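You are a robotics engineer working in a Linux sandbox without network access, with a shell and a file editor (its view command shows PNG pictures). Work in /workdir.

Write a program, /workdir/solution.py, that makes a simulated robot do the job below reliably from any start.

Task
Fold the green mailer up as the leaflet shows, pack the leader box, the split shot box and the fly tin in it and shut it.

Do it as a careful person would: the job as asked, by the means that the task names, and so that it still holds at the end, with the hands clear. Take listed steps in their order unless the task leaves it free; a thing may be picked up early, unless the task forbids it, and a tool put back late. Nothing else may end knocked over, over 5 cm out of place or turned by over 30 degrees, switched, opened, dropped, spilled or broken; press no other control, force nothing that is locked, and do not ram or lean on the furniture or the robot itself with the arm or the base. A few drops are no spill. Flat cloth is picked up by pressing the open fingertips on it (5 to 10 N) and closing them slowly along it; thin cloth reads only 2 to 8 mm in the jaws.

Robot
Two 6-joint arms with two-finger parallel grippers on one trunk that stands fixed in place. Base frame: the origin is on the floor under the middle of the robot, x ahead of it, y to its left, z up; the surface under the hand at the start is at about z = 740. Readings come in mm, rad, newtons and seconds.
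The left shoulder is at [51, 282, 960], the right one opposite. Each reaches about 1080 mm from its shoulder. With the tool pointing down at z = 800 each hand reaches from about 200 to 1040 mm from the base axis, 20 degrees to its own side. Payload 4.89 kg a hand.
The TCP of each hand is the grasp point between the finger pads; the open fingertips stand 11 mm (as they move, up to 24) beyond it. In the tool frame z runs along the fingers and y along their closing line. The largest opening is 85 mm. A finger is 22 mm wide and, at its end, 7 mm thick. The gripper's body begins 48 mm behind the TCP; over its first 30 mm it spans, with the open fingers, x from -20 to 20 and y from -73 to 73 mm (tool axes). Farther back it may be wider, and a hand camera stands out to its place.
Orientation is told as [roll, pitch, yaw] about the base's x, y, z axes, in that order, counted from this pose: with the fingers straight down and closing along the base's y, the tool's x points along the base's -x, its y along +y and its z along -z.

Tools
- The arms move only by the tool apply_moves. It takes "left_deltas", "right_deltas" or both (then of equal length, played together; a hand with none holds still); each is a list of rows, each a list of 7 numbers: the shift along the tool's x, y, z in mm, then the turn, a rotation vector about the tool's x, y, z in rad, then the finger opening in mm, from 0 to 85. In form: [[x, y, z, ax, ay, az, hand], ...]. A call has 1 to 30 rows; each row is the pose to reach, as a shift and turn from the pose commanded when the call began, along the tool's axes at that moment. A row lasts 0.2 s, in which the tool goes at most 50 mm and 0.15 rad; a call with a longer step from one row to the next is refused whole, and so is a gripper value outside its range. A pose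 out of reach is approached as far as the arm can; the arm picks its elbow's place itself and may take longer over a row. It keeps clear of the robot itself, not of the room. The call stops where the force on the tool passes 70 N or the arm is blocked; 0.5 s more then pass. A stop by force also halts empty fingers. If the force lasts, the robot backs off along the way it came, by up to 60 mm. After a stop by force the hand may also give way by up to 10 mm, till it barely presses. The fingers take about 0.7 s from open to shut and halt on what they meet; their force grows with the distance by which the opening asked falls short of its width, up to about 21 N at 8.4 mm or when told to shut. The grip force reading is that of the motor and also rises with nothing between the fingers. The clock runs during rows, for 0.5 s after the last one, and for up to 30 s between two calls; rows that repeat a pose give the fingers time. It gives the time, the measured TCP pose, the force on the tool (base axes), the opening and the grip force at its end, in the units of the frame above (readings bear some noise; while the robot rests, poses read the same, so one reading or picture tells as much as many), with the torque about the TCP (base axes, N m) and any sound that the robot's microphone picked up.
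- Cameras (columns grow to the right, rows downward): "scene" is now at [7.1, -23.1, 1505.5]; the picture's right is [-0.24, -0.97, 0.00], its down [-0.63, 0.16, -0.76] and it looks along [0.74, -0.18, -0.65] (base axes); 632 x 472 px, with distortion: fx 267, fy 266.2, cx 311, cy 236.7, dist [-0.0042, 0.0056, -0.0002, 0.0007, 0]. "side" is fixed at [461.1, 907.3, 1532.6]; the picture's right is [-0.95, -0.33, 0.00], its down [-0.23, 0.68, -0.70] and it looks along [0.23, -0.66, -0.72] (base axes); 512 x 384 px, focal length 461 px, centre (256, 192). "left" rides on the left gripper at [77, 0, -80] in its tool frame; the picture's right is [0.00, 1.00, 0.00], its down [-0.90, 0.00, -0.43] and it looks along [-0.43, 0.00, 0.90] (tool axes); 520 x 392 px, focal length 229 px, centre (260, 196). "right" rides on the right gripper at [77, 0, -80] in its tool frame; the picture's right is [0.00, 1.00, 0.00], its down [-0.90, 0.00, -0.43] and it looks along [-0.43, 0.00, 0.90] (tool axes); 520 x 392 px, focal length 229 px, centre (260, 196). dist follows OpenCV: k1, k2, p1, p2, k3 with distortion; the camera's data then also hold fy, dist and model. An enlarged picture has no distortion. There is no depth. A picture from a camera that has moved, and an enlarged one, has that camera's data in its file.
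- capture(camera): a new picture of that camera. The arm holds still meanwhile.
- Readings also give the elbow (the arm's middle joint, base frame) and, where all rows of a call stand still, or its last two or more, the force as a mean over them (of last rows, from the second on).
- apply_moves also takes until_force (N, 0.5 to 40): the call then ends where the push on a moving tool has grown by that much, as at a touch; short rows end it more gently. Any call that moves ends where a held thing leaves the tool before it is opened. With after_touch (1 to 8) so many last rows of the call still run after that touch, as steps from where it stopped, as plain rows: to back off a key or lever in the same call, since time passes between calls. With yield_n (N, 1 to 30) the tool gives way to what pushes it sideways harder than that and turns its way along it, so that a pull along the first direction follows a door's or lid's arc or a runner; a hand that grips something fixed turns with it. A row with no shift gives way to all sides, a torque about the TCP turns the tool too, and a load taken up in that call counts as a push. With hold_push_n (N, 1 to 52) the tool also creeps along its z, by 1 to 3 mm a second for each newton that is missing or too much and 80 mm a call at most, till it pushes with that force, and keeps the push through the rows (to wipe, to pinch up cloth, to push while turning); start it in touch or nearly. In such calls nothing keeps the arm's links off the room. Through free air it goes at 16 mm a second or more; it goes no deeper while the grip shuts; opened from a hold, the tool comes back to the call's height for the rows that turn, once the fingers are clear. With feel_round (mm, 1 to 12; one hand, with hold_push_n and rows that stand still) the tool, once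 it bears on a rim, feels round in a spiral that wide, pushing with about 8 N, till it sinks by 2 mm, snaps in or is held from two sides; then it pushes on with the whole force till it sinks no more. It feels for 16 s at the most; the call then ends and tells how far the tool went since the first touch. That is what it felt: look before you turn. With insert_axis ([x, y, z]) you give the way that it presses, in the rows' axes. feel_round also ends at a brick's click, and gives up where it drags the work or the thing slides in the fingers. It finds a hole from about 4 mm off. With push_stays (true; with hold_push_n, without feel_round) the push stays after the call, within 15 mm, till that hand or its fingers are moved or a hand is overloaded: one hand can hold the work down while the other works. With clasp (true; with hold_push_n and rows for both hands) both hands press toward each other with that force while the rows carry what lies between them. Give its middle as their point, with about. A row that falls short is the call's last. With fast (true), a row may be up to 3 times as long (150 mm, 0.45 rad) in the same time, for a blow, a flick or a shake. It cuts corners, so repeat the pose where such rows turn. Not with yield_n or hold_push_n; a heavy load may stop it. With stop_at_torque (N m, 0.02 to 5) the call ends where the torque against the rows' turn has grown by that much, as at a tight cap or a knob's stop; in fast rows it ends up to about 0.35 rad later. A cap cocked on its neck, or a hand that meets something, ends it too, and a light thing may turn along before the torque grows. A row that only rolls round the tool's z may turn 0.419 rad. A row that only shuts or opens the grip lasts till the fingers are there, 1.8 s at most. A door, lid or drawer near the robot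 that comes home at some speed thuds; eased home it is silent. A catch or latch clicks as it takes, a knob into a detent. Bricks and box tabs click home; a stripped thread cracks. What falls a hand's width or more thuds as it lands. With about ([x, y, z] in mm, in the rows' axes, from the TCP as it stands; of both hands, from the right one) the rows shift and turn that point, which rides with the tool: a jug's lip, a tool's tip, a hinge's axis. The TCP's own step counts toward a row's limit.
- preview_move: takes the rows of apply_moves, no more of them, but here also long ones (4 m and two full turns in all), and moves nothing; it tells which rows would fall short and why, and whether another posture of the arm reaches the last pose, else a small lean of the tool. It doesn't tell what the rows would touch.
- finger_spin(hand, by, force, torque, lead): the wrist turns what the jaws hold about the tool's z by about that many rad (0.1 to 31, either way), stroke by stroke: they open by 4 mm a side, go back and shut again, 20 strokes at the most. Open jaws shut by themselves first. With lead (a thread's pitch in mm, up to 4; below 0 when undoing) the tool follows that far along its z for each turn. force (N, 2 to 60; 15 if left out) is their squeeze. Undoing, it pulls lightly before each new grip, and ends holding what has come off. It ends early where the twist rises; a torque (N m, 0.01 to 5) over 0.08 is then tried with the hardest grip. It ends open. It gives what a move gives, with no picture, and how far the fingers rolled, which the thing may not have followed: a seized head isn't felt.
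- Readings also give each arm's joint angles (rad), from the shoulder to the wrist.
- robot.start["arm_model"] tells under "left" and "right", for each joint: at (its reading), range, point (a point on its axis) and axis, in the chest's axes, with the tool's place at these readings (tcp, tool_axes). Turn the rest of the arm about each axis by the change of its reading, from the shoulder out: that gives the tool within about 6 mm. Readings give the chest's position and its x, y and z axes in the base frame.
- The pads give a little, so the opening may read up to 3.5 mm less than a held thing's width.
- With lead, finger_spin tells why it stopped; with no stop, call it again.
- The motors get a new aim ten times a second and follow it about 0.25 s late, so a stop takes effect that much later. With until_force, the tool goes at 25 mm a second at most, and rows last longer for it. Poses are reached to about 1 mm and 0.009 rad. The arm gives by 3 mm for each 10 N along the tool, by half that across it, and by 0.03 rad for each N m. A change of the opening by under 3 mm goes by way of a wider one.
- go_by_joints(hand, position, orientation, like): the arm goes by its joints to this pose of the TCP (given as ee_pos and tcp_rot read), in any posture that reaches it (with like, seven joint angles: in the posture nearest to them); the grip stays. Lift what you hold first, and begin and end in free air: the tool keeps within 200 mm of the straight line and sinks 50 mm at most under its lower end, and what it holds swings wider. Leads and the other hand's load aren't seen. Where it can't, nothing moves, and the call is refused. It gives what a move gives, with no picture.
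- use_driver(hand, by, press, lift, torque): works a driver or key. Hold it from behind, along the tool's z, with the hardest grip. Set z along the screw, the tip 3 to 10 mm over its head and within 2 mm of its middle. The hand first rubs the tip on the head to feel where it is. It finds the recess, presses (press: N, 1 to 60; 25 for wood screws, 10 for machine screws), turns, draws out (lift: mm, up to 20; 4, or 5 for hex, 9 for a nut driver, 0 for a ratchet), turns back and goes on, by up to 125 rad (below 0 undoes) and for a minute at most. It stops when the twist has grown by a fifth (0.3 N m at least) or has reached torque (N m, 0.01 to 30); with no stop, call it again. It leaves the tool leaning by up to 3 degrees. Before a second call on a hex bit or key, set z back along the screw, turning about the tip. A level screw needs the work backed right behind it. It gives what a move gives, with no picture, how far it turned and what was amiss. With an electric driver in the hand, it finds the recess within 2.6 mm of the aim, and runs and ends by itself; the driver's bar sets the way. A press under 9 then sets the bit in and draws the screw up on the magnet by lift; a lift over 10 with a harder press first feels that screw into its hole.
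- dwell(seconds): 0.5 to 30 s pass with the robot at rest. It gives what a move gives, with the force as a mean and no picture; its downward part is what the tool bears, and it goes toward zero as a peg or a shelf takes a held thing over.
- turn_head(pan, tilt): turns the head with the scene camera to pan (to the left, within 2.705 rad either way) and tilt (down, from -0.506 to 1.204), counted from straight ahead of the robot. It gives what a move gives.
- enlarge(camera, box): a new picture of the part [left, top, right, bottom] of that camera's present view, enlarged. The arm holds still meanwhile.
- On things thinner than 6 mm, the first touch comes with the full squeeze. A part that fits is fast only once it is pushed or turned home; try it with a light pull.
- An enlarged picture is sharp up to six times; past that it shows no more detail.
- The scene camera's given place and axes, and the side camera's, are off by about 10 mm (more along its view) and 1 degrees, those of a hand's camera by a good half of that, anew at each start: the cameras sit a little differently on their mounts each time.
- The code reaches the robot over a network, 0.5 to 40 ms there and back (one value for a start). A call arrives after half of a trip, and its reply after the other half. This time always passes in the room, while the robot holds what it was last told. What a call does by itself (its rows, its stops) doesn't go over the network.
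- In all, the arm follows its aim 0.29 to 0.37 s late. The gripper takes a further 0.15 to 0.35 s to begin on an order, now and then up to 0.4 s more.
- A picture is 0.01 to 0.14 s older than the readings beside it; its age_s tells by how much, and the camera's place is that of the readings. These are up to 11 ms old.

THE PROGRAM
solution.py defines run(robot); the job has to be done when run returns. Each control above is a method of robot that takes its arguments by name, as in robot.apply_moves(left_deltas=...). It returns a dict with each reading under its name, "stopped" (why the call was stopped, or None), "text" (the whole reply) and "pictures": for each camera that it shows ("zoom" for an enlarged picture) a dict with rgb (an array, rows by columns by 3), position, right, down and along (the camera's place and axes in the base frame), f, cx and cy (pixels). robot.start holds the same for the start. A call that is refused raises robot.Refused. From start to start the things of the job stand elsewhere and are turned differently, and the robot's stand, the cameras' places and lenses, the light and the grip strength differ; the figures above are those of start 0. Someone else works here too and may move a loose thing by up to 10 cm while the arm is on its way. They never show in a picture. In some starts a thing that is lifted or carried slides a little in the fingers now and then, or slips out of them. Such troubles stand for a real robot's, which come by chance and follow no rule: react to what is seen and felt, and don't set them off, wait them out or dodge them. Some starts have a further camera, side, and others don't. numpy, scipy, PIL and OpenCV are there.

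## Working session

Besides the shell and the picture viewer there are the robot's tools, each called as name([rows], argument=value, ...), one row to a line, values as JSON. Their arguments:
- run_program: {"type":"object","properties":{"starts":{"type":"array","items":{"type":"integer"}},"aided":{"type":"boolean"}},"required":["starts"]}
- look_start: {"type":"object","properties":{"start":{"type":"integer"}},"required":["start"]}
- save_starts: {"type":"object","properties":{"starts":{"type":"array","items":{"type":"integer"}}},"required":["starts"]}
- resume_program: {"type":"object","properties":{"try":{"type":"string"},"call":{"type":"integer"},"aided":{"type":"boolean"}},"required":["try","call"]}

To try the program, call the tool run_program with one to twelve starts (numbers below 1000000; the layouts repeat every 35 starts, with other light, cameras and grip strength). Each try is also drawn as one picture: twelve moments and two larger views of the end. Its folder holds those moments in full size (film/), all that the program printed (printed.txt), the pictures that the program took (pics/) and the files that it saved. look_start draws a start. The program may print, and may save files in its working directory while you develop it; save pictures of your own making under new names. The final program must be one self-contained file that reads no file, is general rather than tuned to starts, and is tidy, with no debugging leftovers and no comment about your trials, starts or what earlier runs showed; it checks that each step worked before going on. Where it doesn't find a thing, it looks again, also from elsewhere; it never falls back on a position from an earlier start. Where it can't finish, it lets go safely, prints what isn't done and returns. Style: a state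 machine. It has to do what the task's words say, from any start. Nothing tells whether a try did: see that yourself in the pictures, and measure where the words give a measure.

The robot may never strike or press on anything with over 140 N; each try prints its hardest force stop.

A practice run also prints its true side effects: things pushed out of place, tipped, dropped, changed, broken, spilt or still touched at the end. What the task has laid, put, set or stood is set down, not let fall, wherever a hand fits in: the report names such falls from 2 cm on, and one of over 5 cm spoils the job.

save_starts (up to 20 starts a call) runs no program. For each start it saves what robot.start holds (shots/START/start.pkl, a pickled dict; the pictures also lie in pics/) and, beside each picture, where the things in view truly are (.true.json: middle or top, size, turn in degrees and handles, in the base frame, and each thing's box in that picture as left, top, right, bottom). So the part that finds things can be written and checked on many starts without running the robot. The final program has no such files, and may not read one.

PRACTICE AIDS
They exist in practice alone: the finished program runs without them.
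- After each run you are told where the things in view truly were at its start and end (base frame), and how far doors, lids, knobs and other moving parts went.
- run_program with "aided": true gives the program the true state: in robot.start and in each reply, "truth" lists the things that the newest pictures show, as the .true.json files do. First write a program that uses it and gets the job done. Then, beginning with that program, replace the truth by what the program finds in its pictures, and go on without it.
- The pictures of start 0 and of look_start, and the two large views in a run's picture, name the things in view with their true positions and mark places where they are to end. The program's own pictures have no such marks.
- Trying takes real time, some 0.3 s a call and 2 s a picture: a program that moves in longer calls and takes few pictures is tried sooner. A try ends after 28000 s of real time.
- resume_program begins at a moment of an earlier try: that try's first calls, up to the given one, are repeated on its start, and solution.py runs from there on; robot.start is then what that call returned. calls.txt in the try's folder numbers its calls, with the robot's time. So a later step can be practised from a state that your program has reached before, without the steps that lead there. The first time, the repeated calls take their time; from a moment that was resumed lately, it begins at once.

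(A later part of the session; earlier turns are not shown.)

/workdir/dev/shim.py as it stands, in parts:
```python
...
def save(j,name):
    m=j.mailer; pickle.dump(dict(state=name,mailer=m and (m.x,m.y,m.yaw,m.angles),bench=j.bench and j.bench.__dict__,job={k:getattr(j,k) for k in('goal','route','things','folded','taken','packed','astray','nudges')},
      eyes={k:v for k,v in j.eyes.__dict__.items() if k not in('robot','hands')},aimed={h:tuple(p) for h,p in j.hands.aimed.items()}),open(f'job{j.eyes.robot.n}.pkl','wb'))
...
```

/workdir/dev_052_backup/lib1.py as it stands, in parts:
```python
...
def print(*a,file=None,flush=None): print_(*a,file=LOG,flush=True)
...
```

run_program(starts=[20036,20037,20038,20039,20040,20041,20042,20043,20044,20045,20046,20047])

```text
start 20036: the program ran to its end; ended at 953 s after 412 calls; force stops 0; side effects: none; picture: runs/060_start20036/film.png
truly, at the start (base frame, mm): green mailer middle [701.0, -79.0, 741.0], turned -95.0 degrees; leader box middle [863.0, -352.0, 748.0], turned 107.0 degrees; green mailer inside top [705.0, -79.0, 743.0], turned -95.0 degrees; split shot box middle [573.0, -371.0, 748.0], turned -164.0 degrees; fly tin middle [615.0, 174.0, 749.0], turned -50.0 degrees; green mailer right inner wall middle [682.0, -276.0, 741.0], turned to -0.0 degrees (shut 90.0, open 0.0); green mailer right wall top middle [685.0, -243.0, 741.0], turned to -0.0 degrees (shut 90.0, open 0.0); green mailer right front ear middle [608.0, -188.0, 741.0], turned to -0.0 degrees (shut 90.0, open 0.0); green mailer right outer wall middle [688.0, -208.0, 741.0], turned to -0.0 degrees (shut 90.0, open 0.0); green mailer left front ear middle [631.0, 46.0, 741.0], turned to -0.0 degrees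 (shut 90.0, open 0.0); green mailer right back ear middle [771.0, -203.0, 741.0], turned to 0.0 degrees (shut 90.0, open 0.0); green mailer left wall top middle [716.0, 86.0, 741.0], turned to -0.0 degrees (shut 90.0, open 0.0); green mailer left inner wall middle [720.0, 119.0, 741.0], turned to -0.0 degrees (shut 90.0, open 0.0); green mailer left outer wall middle [713.0, 51.0, 741.0], turned to -0.0 degrees (shut 90.0, open 0.0); green mailer front wall middle [618.0, -71.0, 741.0], turned to 0.0 degrees (shut 90.0, open 0.0); green mailer right lid wing middle [854.0, -204.0, 741.0], turned to 0.0 degrees (shut 90.0, open 0.0)
truly, at the end (base frame, mm): green mailer middle [652.0, 3.0, 741.0], turned -88.0 degrees; leader box middle [658.0, -45.0, 751.0], turned -178.0 degrees; green mailer inside top [656.0, 3.0, 743.0], turned -88.0 degrees; split shot box middle [643.0, 2.0, 751.0], turned -177.0 degrees; fly tin middle [668.0, 54.0, 752.0], turned -64.0 degrees
truly, parts that move: green mailer right inner wall turns from 90 (shut) to 0 (open) degrees: -0 at the start, -0.2 to 108 on the way, 87.3 at the end; green mailer right wall top turns from 90 (shut) to 0 (open) degrees: -0 at the start, -2.8 to 97.9 on the way, 92 at the end; green mailer right front ear turns from 90 (shut) to 0 (open) degrees: -0 at the start, -27.3 to 150.5 on the way, 89.5 at the end; green mailer right outer wall turns from 90 (shut) to 0 (open) degrees: -0 at the start, -0.1 to 90.4 on the way, 89.6 at the end; green mailer left front ear turns from 90 (shut) to 0 (open) degrees: -0 at the start, -27.3 to 150.7 on the way, 89.4 at the end; green mailer right back ear turns from 90 (shut) to 0 (open) degrees: 0 at the start, -24 to 151.6 on the way, 89.5 at the end; green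 mailer left wall top turns from 90 (shut) to 0 (open) degrees: -0 at the start, -3.1 to 94.5 on the way, 90.4 at the end; green mailer left inner wall turns from 90 (shut) to 0 (open) degrees: -0 at the start, -0.2 to 109.7 on the way, 89 at the end
Could not raise the front wall: the front wall does not come up off the table.
The mailer is folded, packed and shut.

start 20037: the program ran to its end; ended at 934 s after 405 calls; force stops 0; side effects: none; picture: runs/060_start20037/film.png
truly, at the start (base frame, mm): green mailer middle [772.0, 68.0, 741.0], turned -140.0 degrees; leader box middle [672.0, -310.0, 748.0], turned 75.0 degrees; green mailer inside top [775.0, 65.0, 743.0], turned -140.0 degrees; split shot box middle [706.0, -165.0, 748.0], turned -58.0 degrees; fly tin middle [710.0, 320.0, 749.0], turned -179.0 degrees; green mailer front wall middle [720.0, 132.0, 741.0], turned to 0.0 degrees (shut 90.0, open 0.0); green mailer right lid wing middle [793.0, -129.0, 741.0], turned to 0.0 degrees (shut 90.0, open 0.0); green mailer right back ear middle [734.0, -70.0, 741.0], turned to 0.0 degrees (shut 90.0, open 0.0); green mailer left front ear middle [811.0, 206.0, 741.0], turned to -0.0 degrees (shut 90.0, open 0.0); green mailer right inner wall middle [620.0, -59.0, 741.0], turned to -0.0 degrees (shut 90.0, open 0.0); green mailer right wall top middle [646.0, -38.0, 741.0], turned to -0.0 degrees (shut 90.0, open 0.0); green mailer right outer wall middle [673.0, -15.0, 741.0], turned to -0.0 degrees (shut 90.0, open 0.0); green mailer right front ear middle [630.0, 55.0, 741.0], turned to -0.0 degrees (shut 90.0, open 0.0); green mailer left outer wall middle [872.0, 151.0, 741.0], turned to -0.0 degrees (shut 90.0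, open 0.0); green mailer lid middle [878.0, -58.0, 741.0], turned to -0.0 degrees (shut 90.0, open 0.0); green mailer left wall top middle [899.0, 173.0, 741.0], turned to -0.0 degrees (shut 90.0, open 0.0)
truly, at the end (base frame, mm): green mailer middle [652.0, 4.0, 741.0], turned -90.0 degrees; leader box middle [656.0, -45.0, 751.0], turned -179.0 degrees; green mailer inside top [656.0, 4.0, 743.0], turned -90.0 degrees; split shot box middle [644.0, 4.0, 751.0], turned -1.0 degrees; fly tin middle [672.0, 54.0, 752.0], turned 171.0 degrees
truly, parts that move: green mailer front wall turns from 90 (shut) to 0 (open) degrees: 0 at the start, 0 to 145.7 on the way, 84.9 at the end; green mailer right lid wing turns from 90 (shut) to 0 (open) degrees: 0 at the start, 0 to 154.6 on the way, 91.7 at the end; green mailer right back ear turns from 90 (shut) to 0 (open) degrees: 0 at the start, -23.3 to 145.5 on the way, 89.5 at the end; green mailer left front ear turns from 90 (shut) to 0 (open) degrees: -0 at the start, -25.8 to 155.5 on the way, 89.4 at the end; green mailer right inner wall turns from 90 (shut) to 0 (open) degrees: -0 at the start, -0.2 to 109.2 on the way, 87 at the end; green mailer right wall top turns from 90 (shut) to 0 (open) degrees: -0 at the start, -3 to 95.4 on the way, 92.3 at the end; green mailer right outer wall turns from 90 (shut) to 0 (open) degrees: -0 at the start, -0 to 90.5 on the way, 89.6 at the end; green mailer right front ear turns from 90 (shut) to 0 (open) degrees: -0 at the start, -25.8 to 151.9 on the way, 89.6 at the end
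The mailer is folded, packed and shut.

start 20038: the program ran to its end; ended at 905 s after 391 calls; force stops 0; side effects: none; picture: runs/060_start20038/film.png
truly, at the start (base frame, mm): green mailer middle [732.0, 24.0, 741.0], turned -163.0 degrees; leader box middle [728.0, -404.0, 748.0], turned 125.0 degrees; green mailer inside top [733.0, 20.0, 743.0], turned -163.0 degrees; split shot box middle [891.0, -374.0, 748.0], turned -62.0 degrees; fly tin middle [598.0, 160.0, 749.0], turned -34.0 degrees; green mailer right front ear middle [596.0, 68.0, 741.0], turned to -0.0 degrees (shut 90.0, open 0.0); green mailer right lid wing middle [675.0, -165.0, 741.0], turned to 0.0 degrees (shut 90.0, open 0.0); green mailer right outer wall middle [608.0, -14.0, 741.0], turned to -0.0 degrees (shut 90.0, open 0.0); green mailer right wall top middle [574.0, -24.0, 741.0], turned to -0.0 degrees (shut 90.0, open 0.0); green mailer front wall middle [708.0, 103.0, 741.0], turned to 0.0 degrees (shut 90.0, open 0.0); green mailer right inner wall middle [542.0, -34.0, 741.0], turned to -0.0 degrees (shut 90.0, open 0.0); green mailer right back ear middle [643.0, -88.0, 741.0], turned to 0.0 degrees (shut 90.0, open 0.0); green mailer tuck flap middle [803.0, -207.0, 741.0], turned to -0.0 degrees (shut 90.0, open 0.0); green mailer lid middle [780.0, -133.0, 741.0], turned to -0.0 degrees (shut 90.0, open 0.0); green mailer left front ear middle [821.0, 137.0, 741.0], turned to -0.0 degrees (shut 90.0, open 0.0); green mailer back wall middle [756.0, -55.0, 741.0], turned to -0.0 degrees (shut 90.0, open 0.0)
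truly, at the end (base frame, mm): green mailer middle [692.0, 2.0, 741.0], turned -88.0 degrees; leader box middle [698.0, -46.0, 751.0], turned -178.0 degrees; green mailer inside top [696.0, 2.0, 743.0], turned -88.0 degrees; split shot box middle [685.0, 3.0, 751.0], turned 3.0 degrees; fly tin middle [711.0, 54.0, 752.0], turned -43.0 degrees
truly, parts that move: green mailer right front ear turns from 90 (shut) to 0 (open) degrees: -0 at the start, -26.5 to 152.5 on the way, 89.7 at the end; green mailer right lid wing turns from 90 (shut) to 0 (open) degrees: 0 at the start, 0 to 161.9 on the way, 95.5 at the end; green mailer right outer wall turns from 90 (shut) to 0 (open) degrees: -0 at the start, -0.1 to 90.6 on the way, 89.6 at the end; green mailer right wall top turns from 90 (shut) to 0 (open) degrees: -0 at the start, -2.7 to 94.5 on the way, 91.9 at the end; green mailer front wall turns from 90 (shut) to 0 (open) degrees: 0 at the start, 0 to 145.9 on the way, 85.3 at the end; green mailer right inner wall turns from 90 (shut) to 0 (open) degrees: -0 at the start, -0.1 to 108.3 on the way, 87.4 at the end; green mailer right back ear turns from 90 (shut) to 0 (open) degrees: 0 at the start, -23.5 to 150.1 on the way, 89.5 at the end; green mailer tuck flap turns from 90 (shut) to 0 (open) degrees: -0 at the start, -0.2 to 112.7 on the way, 88.1 at the end
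The mailer is folded, packed and shut.

start 20039: the program ran to its end; ended at 1168 s after 520 calls; force stops 0; side effects: none; picture: runs/060_start20039/film.png
truly, at the start (base frame, mm): green mailer middle [777.0, -72.0, 741.0], turned -58.0 degrees; leader box middle [756.0, -331.0, 748.0], turned 151.0 degrees; green mailer inside top [780.0, -70.0, 743.0], turned -58.0 degrees; split shot box middle [655.0, -242.0, 748.0], turned -103.0 degrees; fly tin middle [861.0, 244.0, 749.0], turned -161.0 degrees; green mailer left inner wall middle [670.0, 96.0, 741.0], turned to -0.0 degrees (shut 90.0, open 0.0); green mailer left wall top middle [688.0, 67.0, 741.0], turned to -0.0 degrees (shut 90.0, open 0.0); green mailer left front ear middle [645.0, -17.0, 741.0], turned to -0.0 degrees (shut 90.0, open 0.0); green mailer left outer wall middle [707.0, 37.0, 741.0], turned to -0.0 degrees (shut 90.0, open 0.0); green mailer left back ear middle [783.0, 71.0, 741.0], turned to 0.0 degrees (shut 90.0, open 0.0); green mailer front wall middle [707.0, -117.0, 741.0], turned to 0.0 degrees (shut 90.0, open 0.0); green mailer left lid wing middle [856.0, 109.0, 741.0], turned to 0.0 degrees (shut 90.0, open 0.0); green mailer back wall middle [847.0, -27.0, 741.0], turned to -0.0 degrees (shut 90.0, open 0.0); green mailer right front ear middle [771.0, -215.0, 741.0], turned to -0.0 degrees (shut 90.0, open 0.0); green mailer lid middle [916.0, 16.0, 741.0], turned to -0.0 degrees (shut 90.0, open 0.0)
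truly, at the end (base frame, mm): green mailer middle [699.0, 7.0, 741.0], turned -88.0 degrees; leader box middle [706.0, -42.0, 751.0], turned -178.0 degrees; green mailer inside top [703.0, 7.0, 743.0], turned -88.0 degrees; split shot box middle [691.0, 6.0, 751.0], turned -179.0 degrees; fly tin middle [717.0, 56.0, 752.0], turned -179.0 degrees
truly, parts that move: green mailer left inner wall turns from 90 (shut) to 0 (open) degrees: -0 at the start, -0.2 to 109 on the way, 87.9 at the end; green mailer left wall top turns from 90 (shut) to 0 (open) degrees: -0 at the start, -3.2 to 93.4 on the way, 91.4 at the end; green mailer left front ear turns from 90 (shut) to 0 (open) degrees: -0 at the start, -24.5 to 152.7 on the way, 89.4 at the end; green mailer left outer wall turns from 90 (shut) to 0 (open) degrees: -0 at the start, -0.1 to 91.1 on the way, 89.6 at the end; green mailer left back ear turns from 90 (shut) to 0 (open) degrees: 0 at the start, -11.7 to 151.1 on the way, 89.5 at the end; green mailer front wall turns from 90 (shut) to 0 (open) degrees: 0 at the start, 0 to 145.3 on the way, 84.6 at the end; green mailer left lid wing turns from 90 (shut) to 0 (open) degrees: 0 at the start, -1.5 to 164.5 on the way, 96.9 at the end; green mailer back wall turns from 90 (shut) to 0 (open) degrees: -0 at the start, -0 to 147 on the way, 91.2 at the end
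Could not shut the lid: the lid stays at 85 degrees.
Could not shut the lid: the lid stays at 85 degrees.
Could not shut the lid: the lid stays at 85 degrees.
Could not shut the lid: the lid stays at 85 degrees.
Could not shut the lid: the lid stays at 85 degrees.
Could not shut the lid: the lid stays at 85 degrees.
Not done: shut the lid, and the steps after it. Not packed: nothing.

start 20040: the program ran to its end; ended at 956 s after 429 calls; force stops 0; side effects: none; picture: runs/060_start20040/film.png
truly, at the start (base frame, mm): green mailer middle [659.0, -28.0, 741.0], turned -104.0 degrees; leader box middle [701.0, -481.0, 748.0], turned -141.0 degrees; green mailer inside top [663.0, -29.0, 743.0], turned -104.0 degrees; split shot box middle [759.0, -265.0, 748.0], turned -18.0 degrees; fly tin middle [783.0, 213.0, 749.0], turned 15.0 degrees; green mailer right inner wall middle [613.0, -222.0, 741.0], turned to -0.0 degrees (shut 90.0, open 0.0); green mailer left front ear middle [607.0, 105.0, 741.0], turned to -0.0 degrees (shut 90.0, open 0.0); green mailer right wall top middle [620.0, -189.0, 741.0], turned to -0.0 degrees (shut 90.0, open 0.0); green mailer front wall middle [579.0, -9.0, 741.0], turned to 0.0 degrees (shut 90.0, open 0.0); green mailer right outer wall middle [629.0, -155.0, 741.0], turned to -0.0 degrees (shut 90.0, open 0.0); green mailer left outer wall middle [689.0, 98.0, 741.0], turned to -0.0 degrees (shut 90.0, open 0.0); green mailer right back ear middle [711.0, -162.0, 741.0], turned to 0.0 degrees (shut 90.0, open 0.0); green mailer left wall top middle [698.0, 132.0, 741.0], turned to -0.0 degrees (shut 90.0, open 0.0); green mailer left inner wall middle [706.0, 165.0, 741.0], turned to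 -0.0 degrees (shut 90.0, open 0.0); green mailer right lid wing middle [793.0, -174.0, 741.0], turned to 0.0 degrees (shut 90.0, open 0.0); green mailer right front ear middle [552.0, -124.0, 741.0], turned to -0.0 degrees (shut 90.0, open 0.0)
truly, at the end (base frame, mm): green mailer middle [658.0, 6.0, 741.0], turned -90.0 degrees; leader box middle [663.0, -44.0, 751.0], turned -179.0 degrees; green mailer inside top [662.0, 6.0, 743.0], turned -90.0 degrees; split shot box middle [651.0, 5.0, 751.0], turned 0.0 degrees; fly tin middle [679.0, 56.0, 752.0], turned -7.0 degrees
truly, parts that move: green mailer right inner wall turns from 90 (shut) to 0 (open) degrees: -0 at the start, -0.2 to 109.6 on the way, 87.8 at the end; green mailer left front ear turns from 90 (shut) to 0 (open) degrees: -0 at the start, -24.1 to 150 on the way, 89.4 at the end; green mailer right wall top turns from 90 (shut) to 0 (open) degrees: -0 at the start, -3.5 to 95.9 on the way, 91.5 at the end; green mailer front wall turns from 90 (shut) to 0 (open) degrees: 0 at the start, 0 to 145.1 on the way, 84.3 at the end; green mailer right outer wall turns from 90 (shut) to 0 (open) degrees: -0 at the start, -0.1 to 90.6 on the way, 89.6 at the end; green mailer left outer wall turns from 90 (shut) to 0 (open) degrees: -0 at the start, -0.1 to 91.1 on the way, 89.6 at the end; green mailer right back ear turns from 90 (shut) to 0 (open) degrees: 0 at the start, -24.3 to 148.2 on the way, 89.5 at the end; green mailer left wall top turns from 90 (shut) to 0 (open) degrees: -0 at the start, -3.1 to 94.6 on the way, 90.8 at the end
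Could not shut the lid: the lid stays at 84 degrees.
The mailer is folded, packed and shut.

start 20041: the program ran to its end; ended at 931 s after 406 calls; force stops 0; side effects: none; picture: runs/060_start20041/film.png
truly, at the start (base frame, mm): green mailer middle [758.0, -212.0, 741.0], turned -65.0 degrees; leader box middle [578.0, -313.0, 748.0], turned 80.0 degrees; green mailer inside top [761.0, -210.0, 743.0], turned -65.0 degrees; split shot box middle [736.0, -455.0, 748.0], turned 26.0 degrees; fly tin middle [630.0, 77.0, 749.0], turned 23.0 degrees; green mailer left inner wall middle [675.0, -31.0, 741.0], turned to -0.0 degrees (shut 90.0, open 0.0); green mailer left wall top middle [689.0, -62.0, 741.0], turned to -0.0 degrees (shut 90.0, open 0.0); green mailer left front ear middle [635.0, -139.0, 741.0], turned to -0.0 degrees (shut 90.0, open 0.0); green mailer left outer wall middle [703.0, -94.0, 741.0], turned to -0.0 degrees (shut 90.0, open 0.0); green mailer left back ear middle [783.0, -71.0, 741.0], turned to 0.0 degrees (shut 90.0, open 0.0); green mailer front wall middle [683.0, -246.0, 741.0], turned to 0.0 degrees (shut 90.0, open 0.0); green mailer right front ear middle [733.0, -353.0, 741.0], turned to -0.0 degrees (shut 90.0, open 0.0); green mailer left lid wing middle [861.0, -43.0, 741.0], turned to 0.0 degrees (shut 90.0, open 0.0); green mailer back wall middle [833.0, -177.0, 741.0], turned to -0.0 degrees (shut 90.0, open 0.0)
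truly, at the end (base frame, mm): green mailer middle [655.0, 5.0, 741.0], turned -91.0 degrees; leader box middle [658.0, -45.0, 751.0], turned 180.0 degrees; green mailer inside top [659.0, 5.0, 743.0], turned -91.0 degrees; split shot box middle [646.0, 5.0, 751.0], turned -1.0 degrees; fly tin middle [676.0, 54.0, 752.0], turned 10.0 degrees
truly, parts that move: green mailer left inner wall turns from 90 (shut) to 0 (open) degrees: -0 at the start, -0.1 to 108.8 on the way, 89.9 at the end; green mailer left wall top turns from 90 (shut) to 0 (open) degrees: -0 at the start, -2.9 to 92.9 on the way, 89.5 at the end; green mailer left front ear turns from 90 (shut) to 0 (open) degrees: -0 at the start, -25.4 to 155.1 on the way, 89.4 at the end; green mailer left outer wall turns from 90 (shut) to 0 (open) degrees: -0 at the start, -0.1 to 91.5 on the way, 89.6 at the end; green mailer left back ear turns from 90 (shut) to 0 (open) degrees: 0 at the start, -11.8 to 150.2 on the way, 89.4 at the end; green mailer front wall turns from 90 (shut) to 0 (open) degrees: 0 at the start, 0 to 145.6 on the way, 84.9 at the end; green mailer right front ear turns from 90 (shut) to 0 (open) degrees: -0 at the start, -25.4 to 158 on the way, 89.7 at the end; green mailer left lid wing turns from 90 (shut) to 0 (open) degrees: 0 at the start, 0 to 162.3 on the way, 94.8 at the end
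The mailer is folded, packed and shut.

start 20042: the program ran to its end; ended at 906 s after 388 calls; force stops 0; side effects: none; picture: runs/060_start20042/film.png
truly, at the start (base frame, mm): green mailer middle [826.0, -21.0, 741.0], turned 58.0 degrees; leader box middle [650.0, -374.0, 748.0], turned 104.0 degrees; green mailer inside top [823.0, -19.0, 743.0], turned 58.0 degrees; split shot box middle [848.0, -363.0, 748.0], turned -115.0 degrees; fly tin middle [874.0, 404.0, 749.0], turned 45.0 degrees; green mailer left inner wall middle [722.0, -190.0, 741.0], turned to -0.0 degrees (shut 90.0, open 0.0); green mailer tuck flap middle [621.0, 107.0, 741.0], turned to -0.0 degrees (shut 90.0, open 0.0); green mailer left wall top middle [740.0, -161.0, 741.0], turned to -0.0 degrees (shut 90.0, open 0.0); green mailer lid middle [687.0, 66.0, 741.0], turned to -0.0 degrees (shut 90.0, open 0.0); green mailer right lid wing middle [745.0, 159.0, 741.0], turned to 0.0 degrees (shut 90.0, open 0.0); green mailer left back ear middle [695.0, -78.0, 741.0], turned to 0.0 degrees (shut 90.0, open 0.0); green mailer left outer wall middle [758.0, -132.0, 741.0], turned to -0.0 degrees (shut 90.0, open 0.0); green mailer left lid wing middle [629.0, -28.0, 741.0], turned to 0.0 degrees (shut 90.0, open 0.0); green mailer back wall middle [756.0, 23.0, 741.0], turned to -0.0 degrees (shut 90.0, open 0.0); green mailer right back ear middle [819.0, 122.0, 741.0], turned to 0.0 degrees (shut 90.0, open 0.0); green mailer left front ear middle [834.0, -164.0, 741.0], turned to -0.0 degrees (shut 90.0, open 0.0)
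truly, at the end (base frame, mm): green mailer middle [707.0, 24.0, 741.0], turned -89.0 degrees; leader box middle [710.0, -24.0, 751.0], turned -180.0 degrees; green mailer inside top [711.0, 24.0, 743.0], turned -89.0 degrees; split shot box middle [700.0, 24.0, 751.0], turned 0.0 degrees; fly tin middle [724.0, 75.0, 752.0], turned 27.0 degrees
truly, parts that move: green mailer left inner wall turns from 90 (shut) to 0 (open) degrees: -0 at the start, -0.2 to 110.4 on the way, 88.3 at the end; green mailer tuck flap turns from 90 (shut) to 0 (open) degrees: -0 at the start, -0.1 to 113.1 on the way, 88.2 at the end; green mailer left wall top turns from 90 (shut) to 0 (open) degrees: -0 at the start, -3.1 to 95.9 on the way, 91.1 at the end; green mailer lid turns from 90 (shut) to 0 (open) degrees: -0 at the start, -3.2 to 91.4 on the way, 91.3 at the end; green mailer right lid wing turns from 90 (shut) to 0 (open) degrees: 0 at the start, 0 to 159.7 on the way, 93.7 at the end; green mailer left back ear turns from 90 (shut) to 0 (open) degrees: 0 at the start, -12.3 to 153.9 on the way, 89.5 at the end; green mailer left outer wall turns from 90 (shut) to 0 (open) degrees: -0 at the start, -0.1 to 90.5 on the way, 89.6 at the end; green mailer left lid wing turns from 90 (shut) to 0 (open) degrees: 0 at the start, -1.5 to 163.2 on the way, 95.6 at the end
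The mailer is folded, packed and shut.

start 20043: the program ran to its end; ended at 928 s after 401 calls; force stops 0; side effects: none; picture: runs/060_start20043/film.png
truly, at the start (base frame, mm): green mailer middle [631.0, 25.0, 741.0], turned -18.0 degrees; leader box middle [725.0, -244.0, 748.0], turned 116.0 degrees; green mailer inside top [632.0, 28.0, 743.0], turned -18.0 degrees; split shot box middle [831.0, -344.0, 748.0], turned -173.0 degrees; fly tin middle [616.0, 413.0, 749.0], turned -51.0 degrees; green mailer left lid wing middle [578.0, 215.0, 741.0], turned to 0.0 degrees (shut 90.0, open 0.0); green mailer left back ear middle [545.0, 139.0, 741.0], turned to 0.0 degrees (shut 90.0, open 0.0); green mailer lid middle [683.0, 181.0, 741.0], turned to -0.0 degrees (shut 90.0, open 0.0); green mailer front wall middle [604.0, -54.0, 741.0], turned to 0.0 degrees (shut 90.0, open 0.0); green mailer tuck flap middle [707.0, 254.0, 741.0], turned to -0.0 degrees (shut 90.0, open 0.0); green mailer back wall middle [657.0, 103.0, 741.0], turned to -0.0 degrees (shut 90.0, open 0.0); green mailer left front ear middle [493.0, -16.0, 741.0], turned to -0.0 degrees (shut 90.0, open 0.0); green mailer left outer wall middle [507.0, 66.0, 741.0], turned to -0.0 degrees (shut 90.0, open 0.0); green mailer left wall top middle [474.0, 77.0, 741.0], turned to -0.0 degrees (shut 90.0, open 0.0); green mailer left inner wall middle [442.0, 87.0, 741.0], turned to -0.0 degrees (shut 90.0, open 0.0); green mailer right front ear middle [716.0, -90.0, 741.0], turned to -0.0 degrees (shut 90.0, open 0.0)
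truly, at the end (base frame, mm): green mailer middle [640.0, 27.0, 741.0], turned -86.0 degrees; leader box middle [648.0, -20.0, 751.0], turned -176.0 degrees; green mailer inside top [644.0, 28.0, 743.0], turned -86.0 degrees; split shot box middle [632.0, 28.0, 751.0], turned -177.0 degrees; fly tin middle [656.0, 78.0, 752.0], turned -59.0 degrees; green mailer left wall top middle [634.0, 122.0, 805.0], turned to 89.2 degrees (shut 90.0, open 0.0)
truly, parts that move: green mailer left lid wing turns from 90 (shut) to 0 (open) degrees: 0 at the start, -1.5 to 164.8 on the way, 97.3 at the end; green mailer left back ear turns from 90 (shut) to 0 (open) degrees: 0 at the start, -9 to 150.3 on the way, 89.5 at the end; green mailer lid turns from 90 (shut) to 0 (open) degrees: -0 at the start, -3.1 to 91.4 on the way, 91.4 at the end; green mailer front wall turns from 90 (shut) to 0 (open) degrees: 0 at the start, 0 to 145.1 on the way, 83.8 at the end; green mailer tuck flap turns from 90 (shut) to 0 (open) degrees: -0 at the start, -0.7 to 111.2 on the way, 88.1 at the end; green mailer back wall turns from 90 (shut) to 0 (open) degrees: -0 at the start, -0 to 145.7 on the way, 91.2 at the end; green mailer left front ear turns from 90 (shut) to 0 (open) degrees: -0 at the start, -24.1 to 153.7 on the way, 89.4 at the end; green mailer left outer wall turns from 90 (shut) to 0 (open) degrees: -0 at the start, -0.1 to 92 on the way, 89.6 at the end
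The mailer is folded, packed and shut.

start 20044: the program ran to its end; ended at 892 s after 390 calls; force stops 0; side effects: none; picture: runs/060_start20044/film.png
truly, at the start (base frame, mm): green mailer middle [544.0, 1.0, 741.0], turned -82.0 degrees; leader box middle [688.0, -179.0, 748.0], turned 113.0 degrees; green mailer inside top [548.0, 1.0, 743.0], turned -82.0 degrees; split shot box middle [504.0, -317.0, 748.0], turned 64.0 degrees; fly tin middle [630.0, 387.0, 749.0], turned -95.0 degrees; green mailer right inner wall middle [572.0, -196.0, 741.0], turned to -0.0 degrees (shut 90.0, open 0.0); green mailer right wall top middle [567.0, -163.0, 741.0], turned to -0.0 degrees (shut 90.0, open 0.0); green mailer right outer wall middle [562.0, -128.0, 741.0], turned to -0.0 degrees (shut 90.0, open 0.0); green mailer right back ear middle [641.0, -105.0, 741.0], turned to 0.0 degrees (shut 90.0, open 0.0); green mailer right front ear middle [480.0, -127.0, 741.0], turned to -0.0 degrees (shut 90.0, open 0.0); green mailer left lid wing middle [692.0, 132.0, 741.0], turned to 0.0 degrees (shut 90.0, open 0.0); green mailer right lid wing middle [722.0, -86.0, 741.0], turned to 0.0 degrees (shut 90.0, open 0.0); mailer leaflet middle [988.0, 218.0, 873.0], turned -96.0 degrees; green mailer left back ear middle [609.0, 128.0, 741.0], turned to 0.0 degrees (shut 90.0, open 0.0); green mailer left inner wall middle [517.0, 198.0, 741.0], turned to -0.0 degrees (shut 90.0, open 0.0); green mailer left wall top middle [522.0, 164.0, 741.0], turned to -0.0 degrees (shut 90.0, open 0.0)
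truly, at the end (base frame, mm): green mailer middle [577.0, 21.0, 741.0], turned -88.0 degrees; leader box middle [581.0, -27.0, 751.0], turned -177.0 degrees; green mailer inside top [581.0, 22.0, 743.0], turned -88.0 degrees; split shot box middle [567.0, 20.0, 751.0], turned 2.0 degrees; fly tin middle [595.0, 71.0, 752.0], turned -114.0 degrees; green mailer left wall top middle [573.0, 116.0, 804.0], turned to 90.6 degrees (shut 90.0, open 0.0)
truly, parts that move: green mailer right inner wall turns from 90 (shut) to 0 (open) degrees: -0 at the start, -0.2 to 110.1 on the way, 86.6 at the end; green mailer right wall top turns from 90 (shut) to 0 (open) degrees: -0 at the start, -3.3 to 98 on the way, 92.7 at the end; green mailer right outer wall turns from 90 (shut) to 0 (open) degrees: -0 at the start, -0.1 to 90.4 on the way, 89.6 at the end; green mailer right back ear turns from 90 (shut) to 0 (open) degrees: 0 at the start, -24 to 152 on the way, 89.5 at the end; green mailer right front ear turns from 90 (shut) to 0 (open) degrees: -0 at the start, -23.6 to 151.4 on the way, 89.4 at the end; green mailer left lid wing turns from 90 (shut) to 0 (open) degrees: 0 at the start, 0 to 163.1 on the way, 94 at the end; green mailer right lid wing turns from 90 (shut) to 0 (open) degrees: 0 at the start, 0 to 160.1 on the way, 94.7 at the end; green mailer left back ear turns from 90 (shut) to 0 (open) degrees: 0 at the start, -11.2 to 150.6 on the way, 89.4 at the end
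The mailer is folded, packed and shut.

start 20045: the program ran to its end; ended at 960 s after 420 calls; force stops 0; side effects: none; picture: runs/060_start20045/film.png
truly, at the start (base frame, mm): green mailer middle [737.0, 76.0, 741.0], turned -151.0 degrees; leader box middle [691.0, -220.0, 748.0], turned 150.0 degrees; green mailer inside top [739.0, 73.0, 743.0], turned -151.0 degrees; split shot box middle [783.0, -254.0, 748.0], turned -81.0 degrees; fly tin middle [677.0, 246.0, 749.0], turned -169.0 degrees; green mailer right lid wing middle [721.0, -121.0, 741.0], turned to 0.0 degrees (shut 90.0, open 0.0); green mailer front wall middle [696.0, 148.0, 741.0], turned to 0.0 degrees (shut 90.0, open 0.0); green mailer right front ear middle [594.0, 90.0, 741.0], turned to -0.0 degrees (shut 90.0, open 0.0); green mailer right back ear middle [674.0, -53.0, 741.0], turned to 0.0 degrees (shut 90.0, open 0.0); green mailer left front ear middle [799.0, 205.0, 741.0], turned to -0.0 degrees (shut 90.0, open 0.0); green mailer tuck flap middle [855.0, -135.0, 741.0], turned to -0.0 degrees (shut 90.0, open 0.0); green mailer lid middle [817.0, -67.0, 741.0], turned to -0.0 degrees (shut 90.0, open 0.0); green mailer right inner wall middle [563.0, -21.0, 741.0], turned to -0.0 degrees (shut 90.0, open 0.0); green mailer right wall top middle [593.0, -5.0, 741.0], turned to -0.0 degrees (shut 90.0, open 0.0); green mailer right outer wall middle [623.0, 12.0, 741.0], turned to -0.0 degrees (shut 90.0, open 0.0); green mailer left outer wall middle [850.0, 140.0, 741.0], turned to -0.0 degrees (shut 90.0, open 0.0)
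truly, at the end (base frame, mm): green mailer middle [658.0, 28.0, 741.0], turned -91.0 degrees; leader box middle [661.0, -19.0, 751.0], turned 179.0 degrees; green mailer inside top [662.0, 28.0, 743.0], turned -91.0 degrees; split shot box middle [649.0, 30.0, 751.0], turned -2.0 degrees; fly tin middle [678.0, 79.0, 752.0], turned 160.0 degrees
truly, parts that move: green mailer right lid wing turns from 90 (shut) to 0 (open) degrees: 0 at the start, 0 to 161.6 on the way, 95.6 at the end; green mailer front wall turns from 90 (shut) to 0 (open) degrees: 0 at the start, 0 to 146 on the way, 88.3 at the end; green mailer right front ear turns from 90 (shut) to 0 (open) degrees: -0 at the start, -26.6 to 149.6 on the way, 89.4 at the end; green mailer right back ear turns from 90 (shut) to 0 (open) degrees: 0 at the start, -24.6 to 149.3 on the way, 89.5 at the end; green mailer left front ear turns from 90 (shut) to 0 (open) degrees: -0 at the start, -26.6 to 155.5 on the way, 89.4 at the end; green mailer tuck flap turns from 90 (shut) to 0 (open) degrees: -0 at the start, -1 to 113 on the way, 88.2 at the end; green mailer lid turns from 90 (shut) to 0 (open) degrees: -0 at the start, -3.4 to 91.4 on the way, 91.4 at the end; green mailer right inner wall turns from 90 (shut) to 0 (open) degrees: -0 at the start, -0.2 to 110.3 on the way, 87.2 at the end
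The mailer is folded, packed and shut.

start 20046: the program ran to its end; ended at 939 s after 406 calls; force stops 0; side effects: none; picture: runs/060_start20046/film.png
truly, at the start (base frame, mm): green mailer middle [623.0, 82.0, 741.0], turned -70.0 degrees; leader box middle [591.0, -262.0, 748.0], turned 134.0 degrees; green mailer inside top [627.0, 83.0, 743.0], turned -70.0 degrees; split shot box middle [777.0, -183.0, 748.0], turned 29.0 degrees; fly tin middle [564.0, 366.0, 749.0], turned -126.0 degrees; green mailer left wall top middle [566.0, 236.0, 741.0], turned to -0.0 degrees (shut 90.0, open 0.0); green mailer left front ear middle [506.0, 164.0, 741.0], turned to -0.0 degrees (shut 90.0, open 0.0); green mailer left outer wall middle [578.0, 204.0, 741.0], turned to -0.0 degrees (shut 90.0, open 0.0); green mailer left inner wall middle [554.0, 268.0, 741.0], turned to -0.0 degrees (shut 90.0, open 0.0); green mailer right inner wall middle [692.0, -105.0, 741.0], turned to -0.0 degrees (shut 90.0, open 0.0); green mailer left back ear middle [659.0, 220.0, 741.0], turned to 0.0 degrees (shut 90.0, open 0.0); green mailer right wall top middle [680.0, -73.0, 741.0], turned to -0.0 degrees (shut 90.0, open 0.0); green mailer front wall middle [545.0, 53.0, 741.0], turned to 0.0 degrees (shut 90.0, open 0.0); green mailer right outer wall middle [668.0, -40.0, 741.0], turned to -0.0 degrees (shut 90.0, open 0.0); green mailer back wall middle [701.0, 111.0, 741.0], turned to -0.0 degrees (shut 90.0, open 0.0); green mailer right front ear middle [587.0, -57.0, 741.0], turned to -0.0 degrees (shut 90.0, open 0.0)
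truly, at the end (base frame, mm): green mailer middle [656.0, 21.0, 741.0], turned -88.0 degrees; leader box middle [659.0, -28.0, 751.0], turned -177.0 degrees; green mailer inside top [660.0, 21.0, 743.0], turned -88.0 degrees; split shot box middle [646.0, 21.0, 751.0], turned 2.0 degrees; fly tin middle [674.0, 72.0, 752.0], turned -145.0 degrees
truly, parts that move: green mailer left wall top turns from 90 (shut) to 0 (open) degrees: -0 at the start, -3 to 96.3 on the way, 91.2 at the end; green mailer left front ear turns from 90 (shut) to 0 (open) degrees: -0 at the start, -26.2 to 152.8 on the way, 89.4 at the end; green mailer left outer wall turns from 90 (shut) to 0 (open) degrees: -0 at the start, -0.1 to 91 on the way, 89.6 at the end; green mailer left inner wall turns from 90 (shut) to 0 (open) degrees: -0 at the start, -0.2 to 105.9 on the way, 88.2 at the end; green mailer right inner wall turns from 90 (shut) to 0 (open) degrees: -0 at the start, -0.2 to 103.7 on the way, 86.6 at the end; green mailer left back ear turns from 90 (shut) to 0 (open) degrees: 0 at the start, -12.2 to 152.8 on the way, 89.4 at the end; green mailer right wall top turns from 90 (shut) to 0 (open) degrees: -0 at the start, -1 to 98.6 on the way, 92.7 at the end; green mailer front wall turns from 90 (shut) to 0 (open) degrees: 0 at the start, 0 to 145.9 on the way, 85.2 at the end
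The mailer is folded, packed and shut.

start 20047: the program ran to its end; ended at 1004 s after 446 calls; force stops 0; side effects: none; picture: runs/060_start20047/film.png
truly, at the start (base frame, mm): green mailer middle [610.0, 52.0, 741.0], turned -119.0 degrees; leader box middle [916.0, -261.0, 748.0], turned -6.0 degrees; green mailer inside top [613.0, 50.0, 743.0], turned -119.0 degrees; split shot box middle [605.0, -205.0, 748.0], turned 146.0 degrees; fly tin middle [635.0, 335.0, 749.0], turned 179.0 degrees; green mailer left inner wall middle [706.0, 226.0, 741.0], turned to -0.0 degrees (shut 90.0, open 0.0); green mailer right lid wing middle [700.0, -124.0, 741.0], turned to 0.0 degrees (shut 90.0, open 0.0); green mailer left wall top middle [689.0, 196.0, 741.0], turned to -0.0 degrees (shut 90.0, open 0.0); green mailer right back ear middle [624.0, -90.0, 741.0], turned to 0.0 degrees (shut 90.0, open 0.0); green mailer left front ear middle [595.0, 194.0, 741.0], turned to -0.0 degrees (shut 90.0, open 0.0); green mailer left outer wall middle [673.0, 166.0, 741.0], turned to -0.0 degrees (shut 90.0, open 0.0); green mailer tuck flap middle [822.0, -65.0, 741.0], turned to -0.0 degrees (shut 90.0, open 0.0); green mailer right inner wall middle [514.0, -122.0, 741.0], turned to -0.0 degrees (shut 90.0, open 0.0); green mailer lid middle [754.0, -28.0, 741.0], turned to -0.0 degrees (shut 90.0, open 0.0); green mailer right wall top middle [530.0, -92.0, 741.0], turned to -0.0 degrees (shut 90.0, open 0.0); green mailer right outer wall middle [547.0, -62.0, 741.0], turned to -0.0 degrees (shut 90.0, open 0.0)
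truly, at the end (base frame, mm): green mailer middle [639.0, 21.0, 741.0], turned -87.0 degrees; leader box middle [644.0, -28.0, 751.0], turned 3.0 degrees; green mailer inside top [643.0, 22.0, 743.0], turned -87.0 degrees; split shot box middle [630.0, 22.0, 751.0], turned -177.0 degrees; fly tin middle [656.0, 73.0, 752.0], turned 161.0 degrees; green mailer left wall top middle [634.0, 117.0, 805.0], turned to 90.1 degrees (shut 90.0, open 0.0)
truly, parts that move: green mailer left inner wall turns from 90 (shut) to 0 (open) degrees: -0 at the start, -0.1 to 106.9 on the way, 89.3 at the end; green mailer right lid wing turns from 90 (shut) to 0 (open) degrees: 0 at the start, 0 to 157.4 on the way, 92.2 at the end; green mailer left wall top turns from 90 (shut) to 0 (open) degrees: -0 at the start, -1.7 to 92.4 on the way, 90.1 at the end; green mailer right back ear turns from 90 (shut) to 0 (open) degrees: 0 at the start, -23.4 to 147.8 on the way, 89.5 at the end; green mailer left front ear turns from 90 (shut) to 0 (open) degrees: -0 at the start, -26.3 to 154.3 on the way, 89.4 at the end; green mailer left outer wall turns from 90 (shut) to 0 (open) degrees: -0 at the start, -0.1 to 92.2 on the way, 89.6 at the end; green mailer tuck flap turns from 90 (shut) to 0 (open) degrees: -0 at the start, -0.1 to 113.1 on the way, 88.1 at the end; green mailer right inner wall turns from 90 (shut) to 0 (open) degrees: -0 at the start, -0.1 to 108 on the way, 86.8 at the end
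Could not shut the lid: the lid stays at 85 degrees.
Could not shut the lid: the lid stays at 84 degrees.
The mailer is folded, packed and shut.
```

```bash
cd /workdir; python3 - <<'E'
import glob
from PIL import Image,ImageDraw
out=Image.new('RGB',(1560,1176))
for r,s in enumerate((20039,20047,20042)):
    fs=sorted(glob.glob(f'runs/060_start{s}/pics/*_zoom.png'))
    fs=fs[-6:-3] if s==20047 else fs[-3:]
    for c,f in enumerate(fs):
        im=Image.open(f).convert('RGB'); im.thumbnail((520,392)); ImageDraw.Draw(im).text((4,4),f[14:],fill='white'); out.paste(im,(c*520,r*392))
out.save('my/a.png'); print('ok')
E
cat dev/ld.py; cat dev/e14.py | head -30; cat runs/060_start20039/pics/$(ls runs/060_start20039/pics | tail -2 | head -1)
```

```text
ok
import pickle,glob,time,sys
exec(open('/workdir/dev/chk.py').read()); np.set_printoptions(precision=1,linewidth=200)
SHORT={'front wall':'F','back wall':'B','lid':'lid','tuck flap':'T'}
def short(n): return SHORT.get(n,''.join(w[0] for w in n.split()))
def perr(m,pl):
    d=np.linalg.inv(pl)@m; return vec(d[0,3],d[1,3],np.degrees(np.arctan2(d[1,0],d[0,0])))
def recs(run): return [pickle.load(open(f,'rb')) for f in sorted(glob.glob(f'/workdir/runs/{run:03d}_*/v*.pkl'))]
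def mkview(r,mounts=None):
    pic=dict(r['pic'],rgb=cv2.imdecode(r['pic']['png'],1)); v=View(r['camera'],pic,r['wood'],r['mounts'] if mounts is None else mounts); v.rgb=pic['rgb']; return v
def truem(r): p=r['pl']; return Mailer(p[0,3],p[1,3],np.degrees(np.arctan2(p[1,0],p[0,0])),r['ang'])
def draw(v,m=None,text=''):
    im=v.rgb.copy()
    if m is not None:
        w,_,px,out=m.edges(v)
        if len(w):
            for p,c in zip(px,edge_search(v,px,out,1.5)[1]): cv2.circle(im,tuple(np.int32(p*16).tolist()),24,(255,255,255) if c>.3 else (255,0,255),-1,cv2.LINE_AA,4)
    cv2.putText(im,text,(3,16),0,0.55,(0,255,255),1); return im
def sheet(ims,cols,w=420,h=315,out='/workdir/my/a.png'):
    S=np.zeros((h*-(-len(ims)//cols),w*cols,3),np.uint8)
    for k,i in enumerate(ims):
        s=min(w/i.shape[1],h/i.shape[0]); i=cv2.resize(i,None,fx=s,fy=s,interpolation=cv2.INTER_AREA)[:h,:w]; S[k//cols*h:,k%cols*w:][:i.shape[0],:i.shape[1]]=i
    cv2.imwrite(out,S[...,::-1])
import sys; sys.path.insert(0,'/workdir/dev')
from ld import *
# green share of the wood sample in the first calibration view of each hand
for d in sorted(glob.glob('/workdir/runs/052_*'))[:6]:
    R=[pickle.load(open(f,'rb')) for f in sorted(glob.glob(d+'/v*.pkl'))[:30]]; C=[r for r in R if r['tag'].startswith('calib')]; o=[]
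    for r in (C[1],C[5]):
        v=mkview(dict(r,wood=(0,0))); p=Chart((600,-500),(1000,300),10).pixels(v).reshape(-1,2); t=sample(v.tint,p[None,v.shows(p)])[0]
        o+=[f'{(t[:,0]<-.02).mean():.2f}',(100*wood_tint(t)).round(),(100*r['wood']).round()]
    print(*o)
{"position": [598.4, -266.4, 1046.9], "right": [-0.9251, 0.3796, 0.0119], "down": [0.2952, 0.6995, 0.6508], "along": [0.2387, 0.6056, -0.7591], "f": 518.3, "cx": 245.3, "cy": 156.3, "age_s": 0.099}
```

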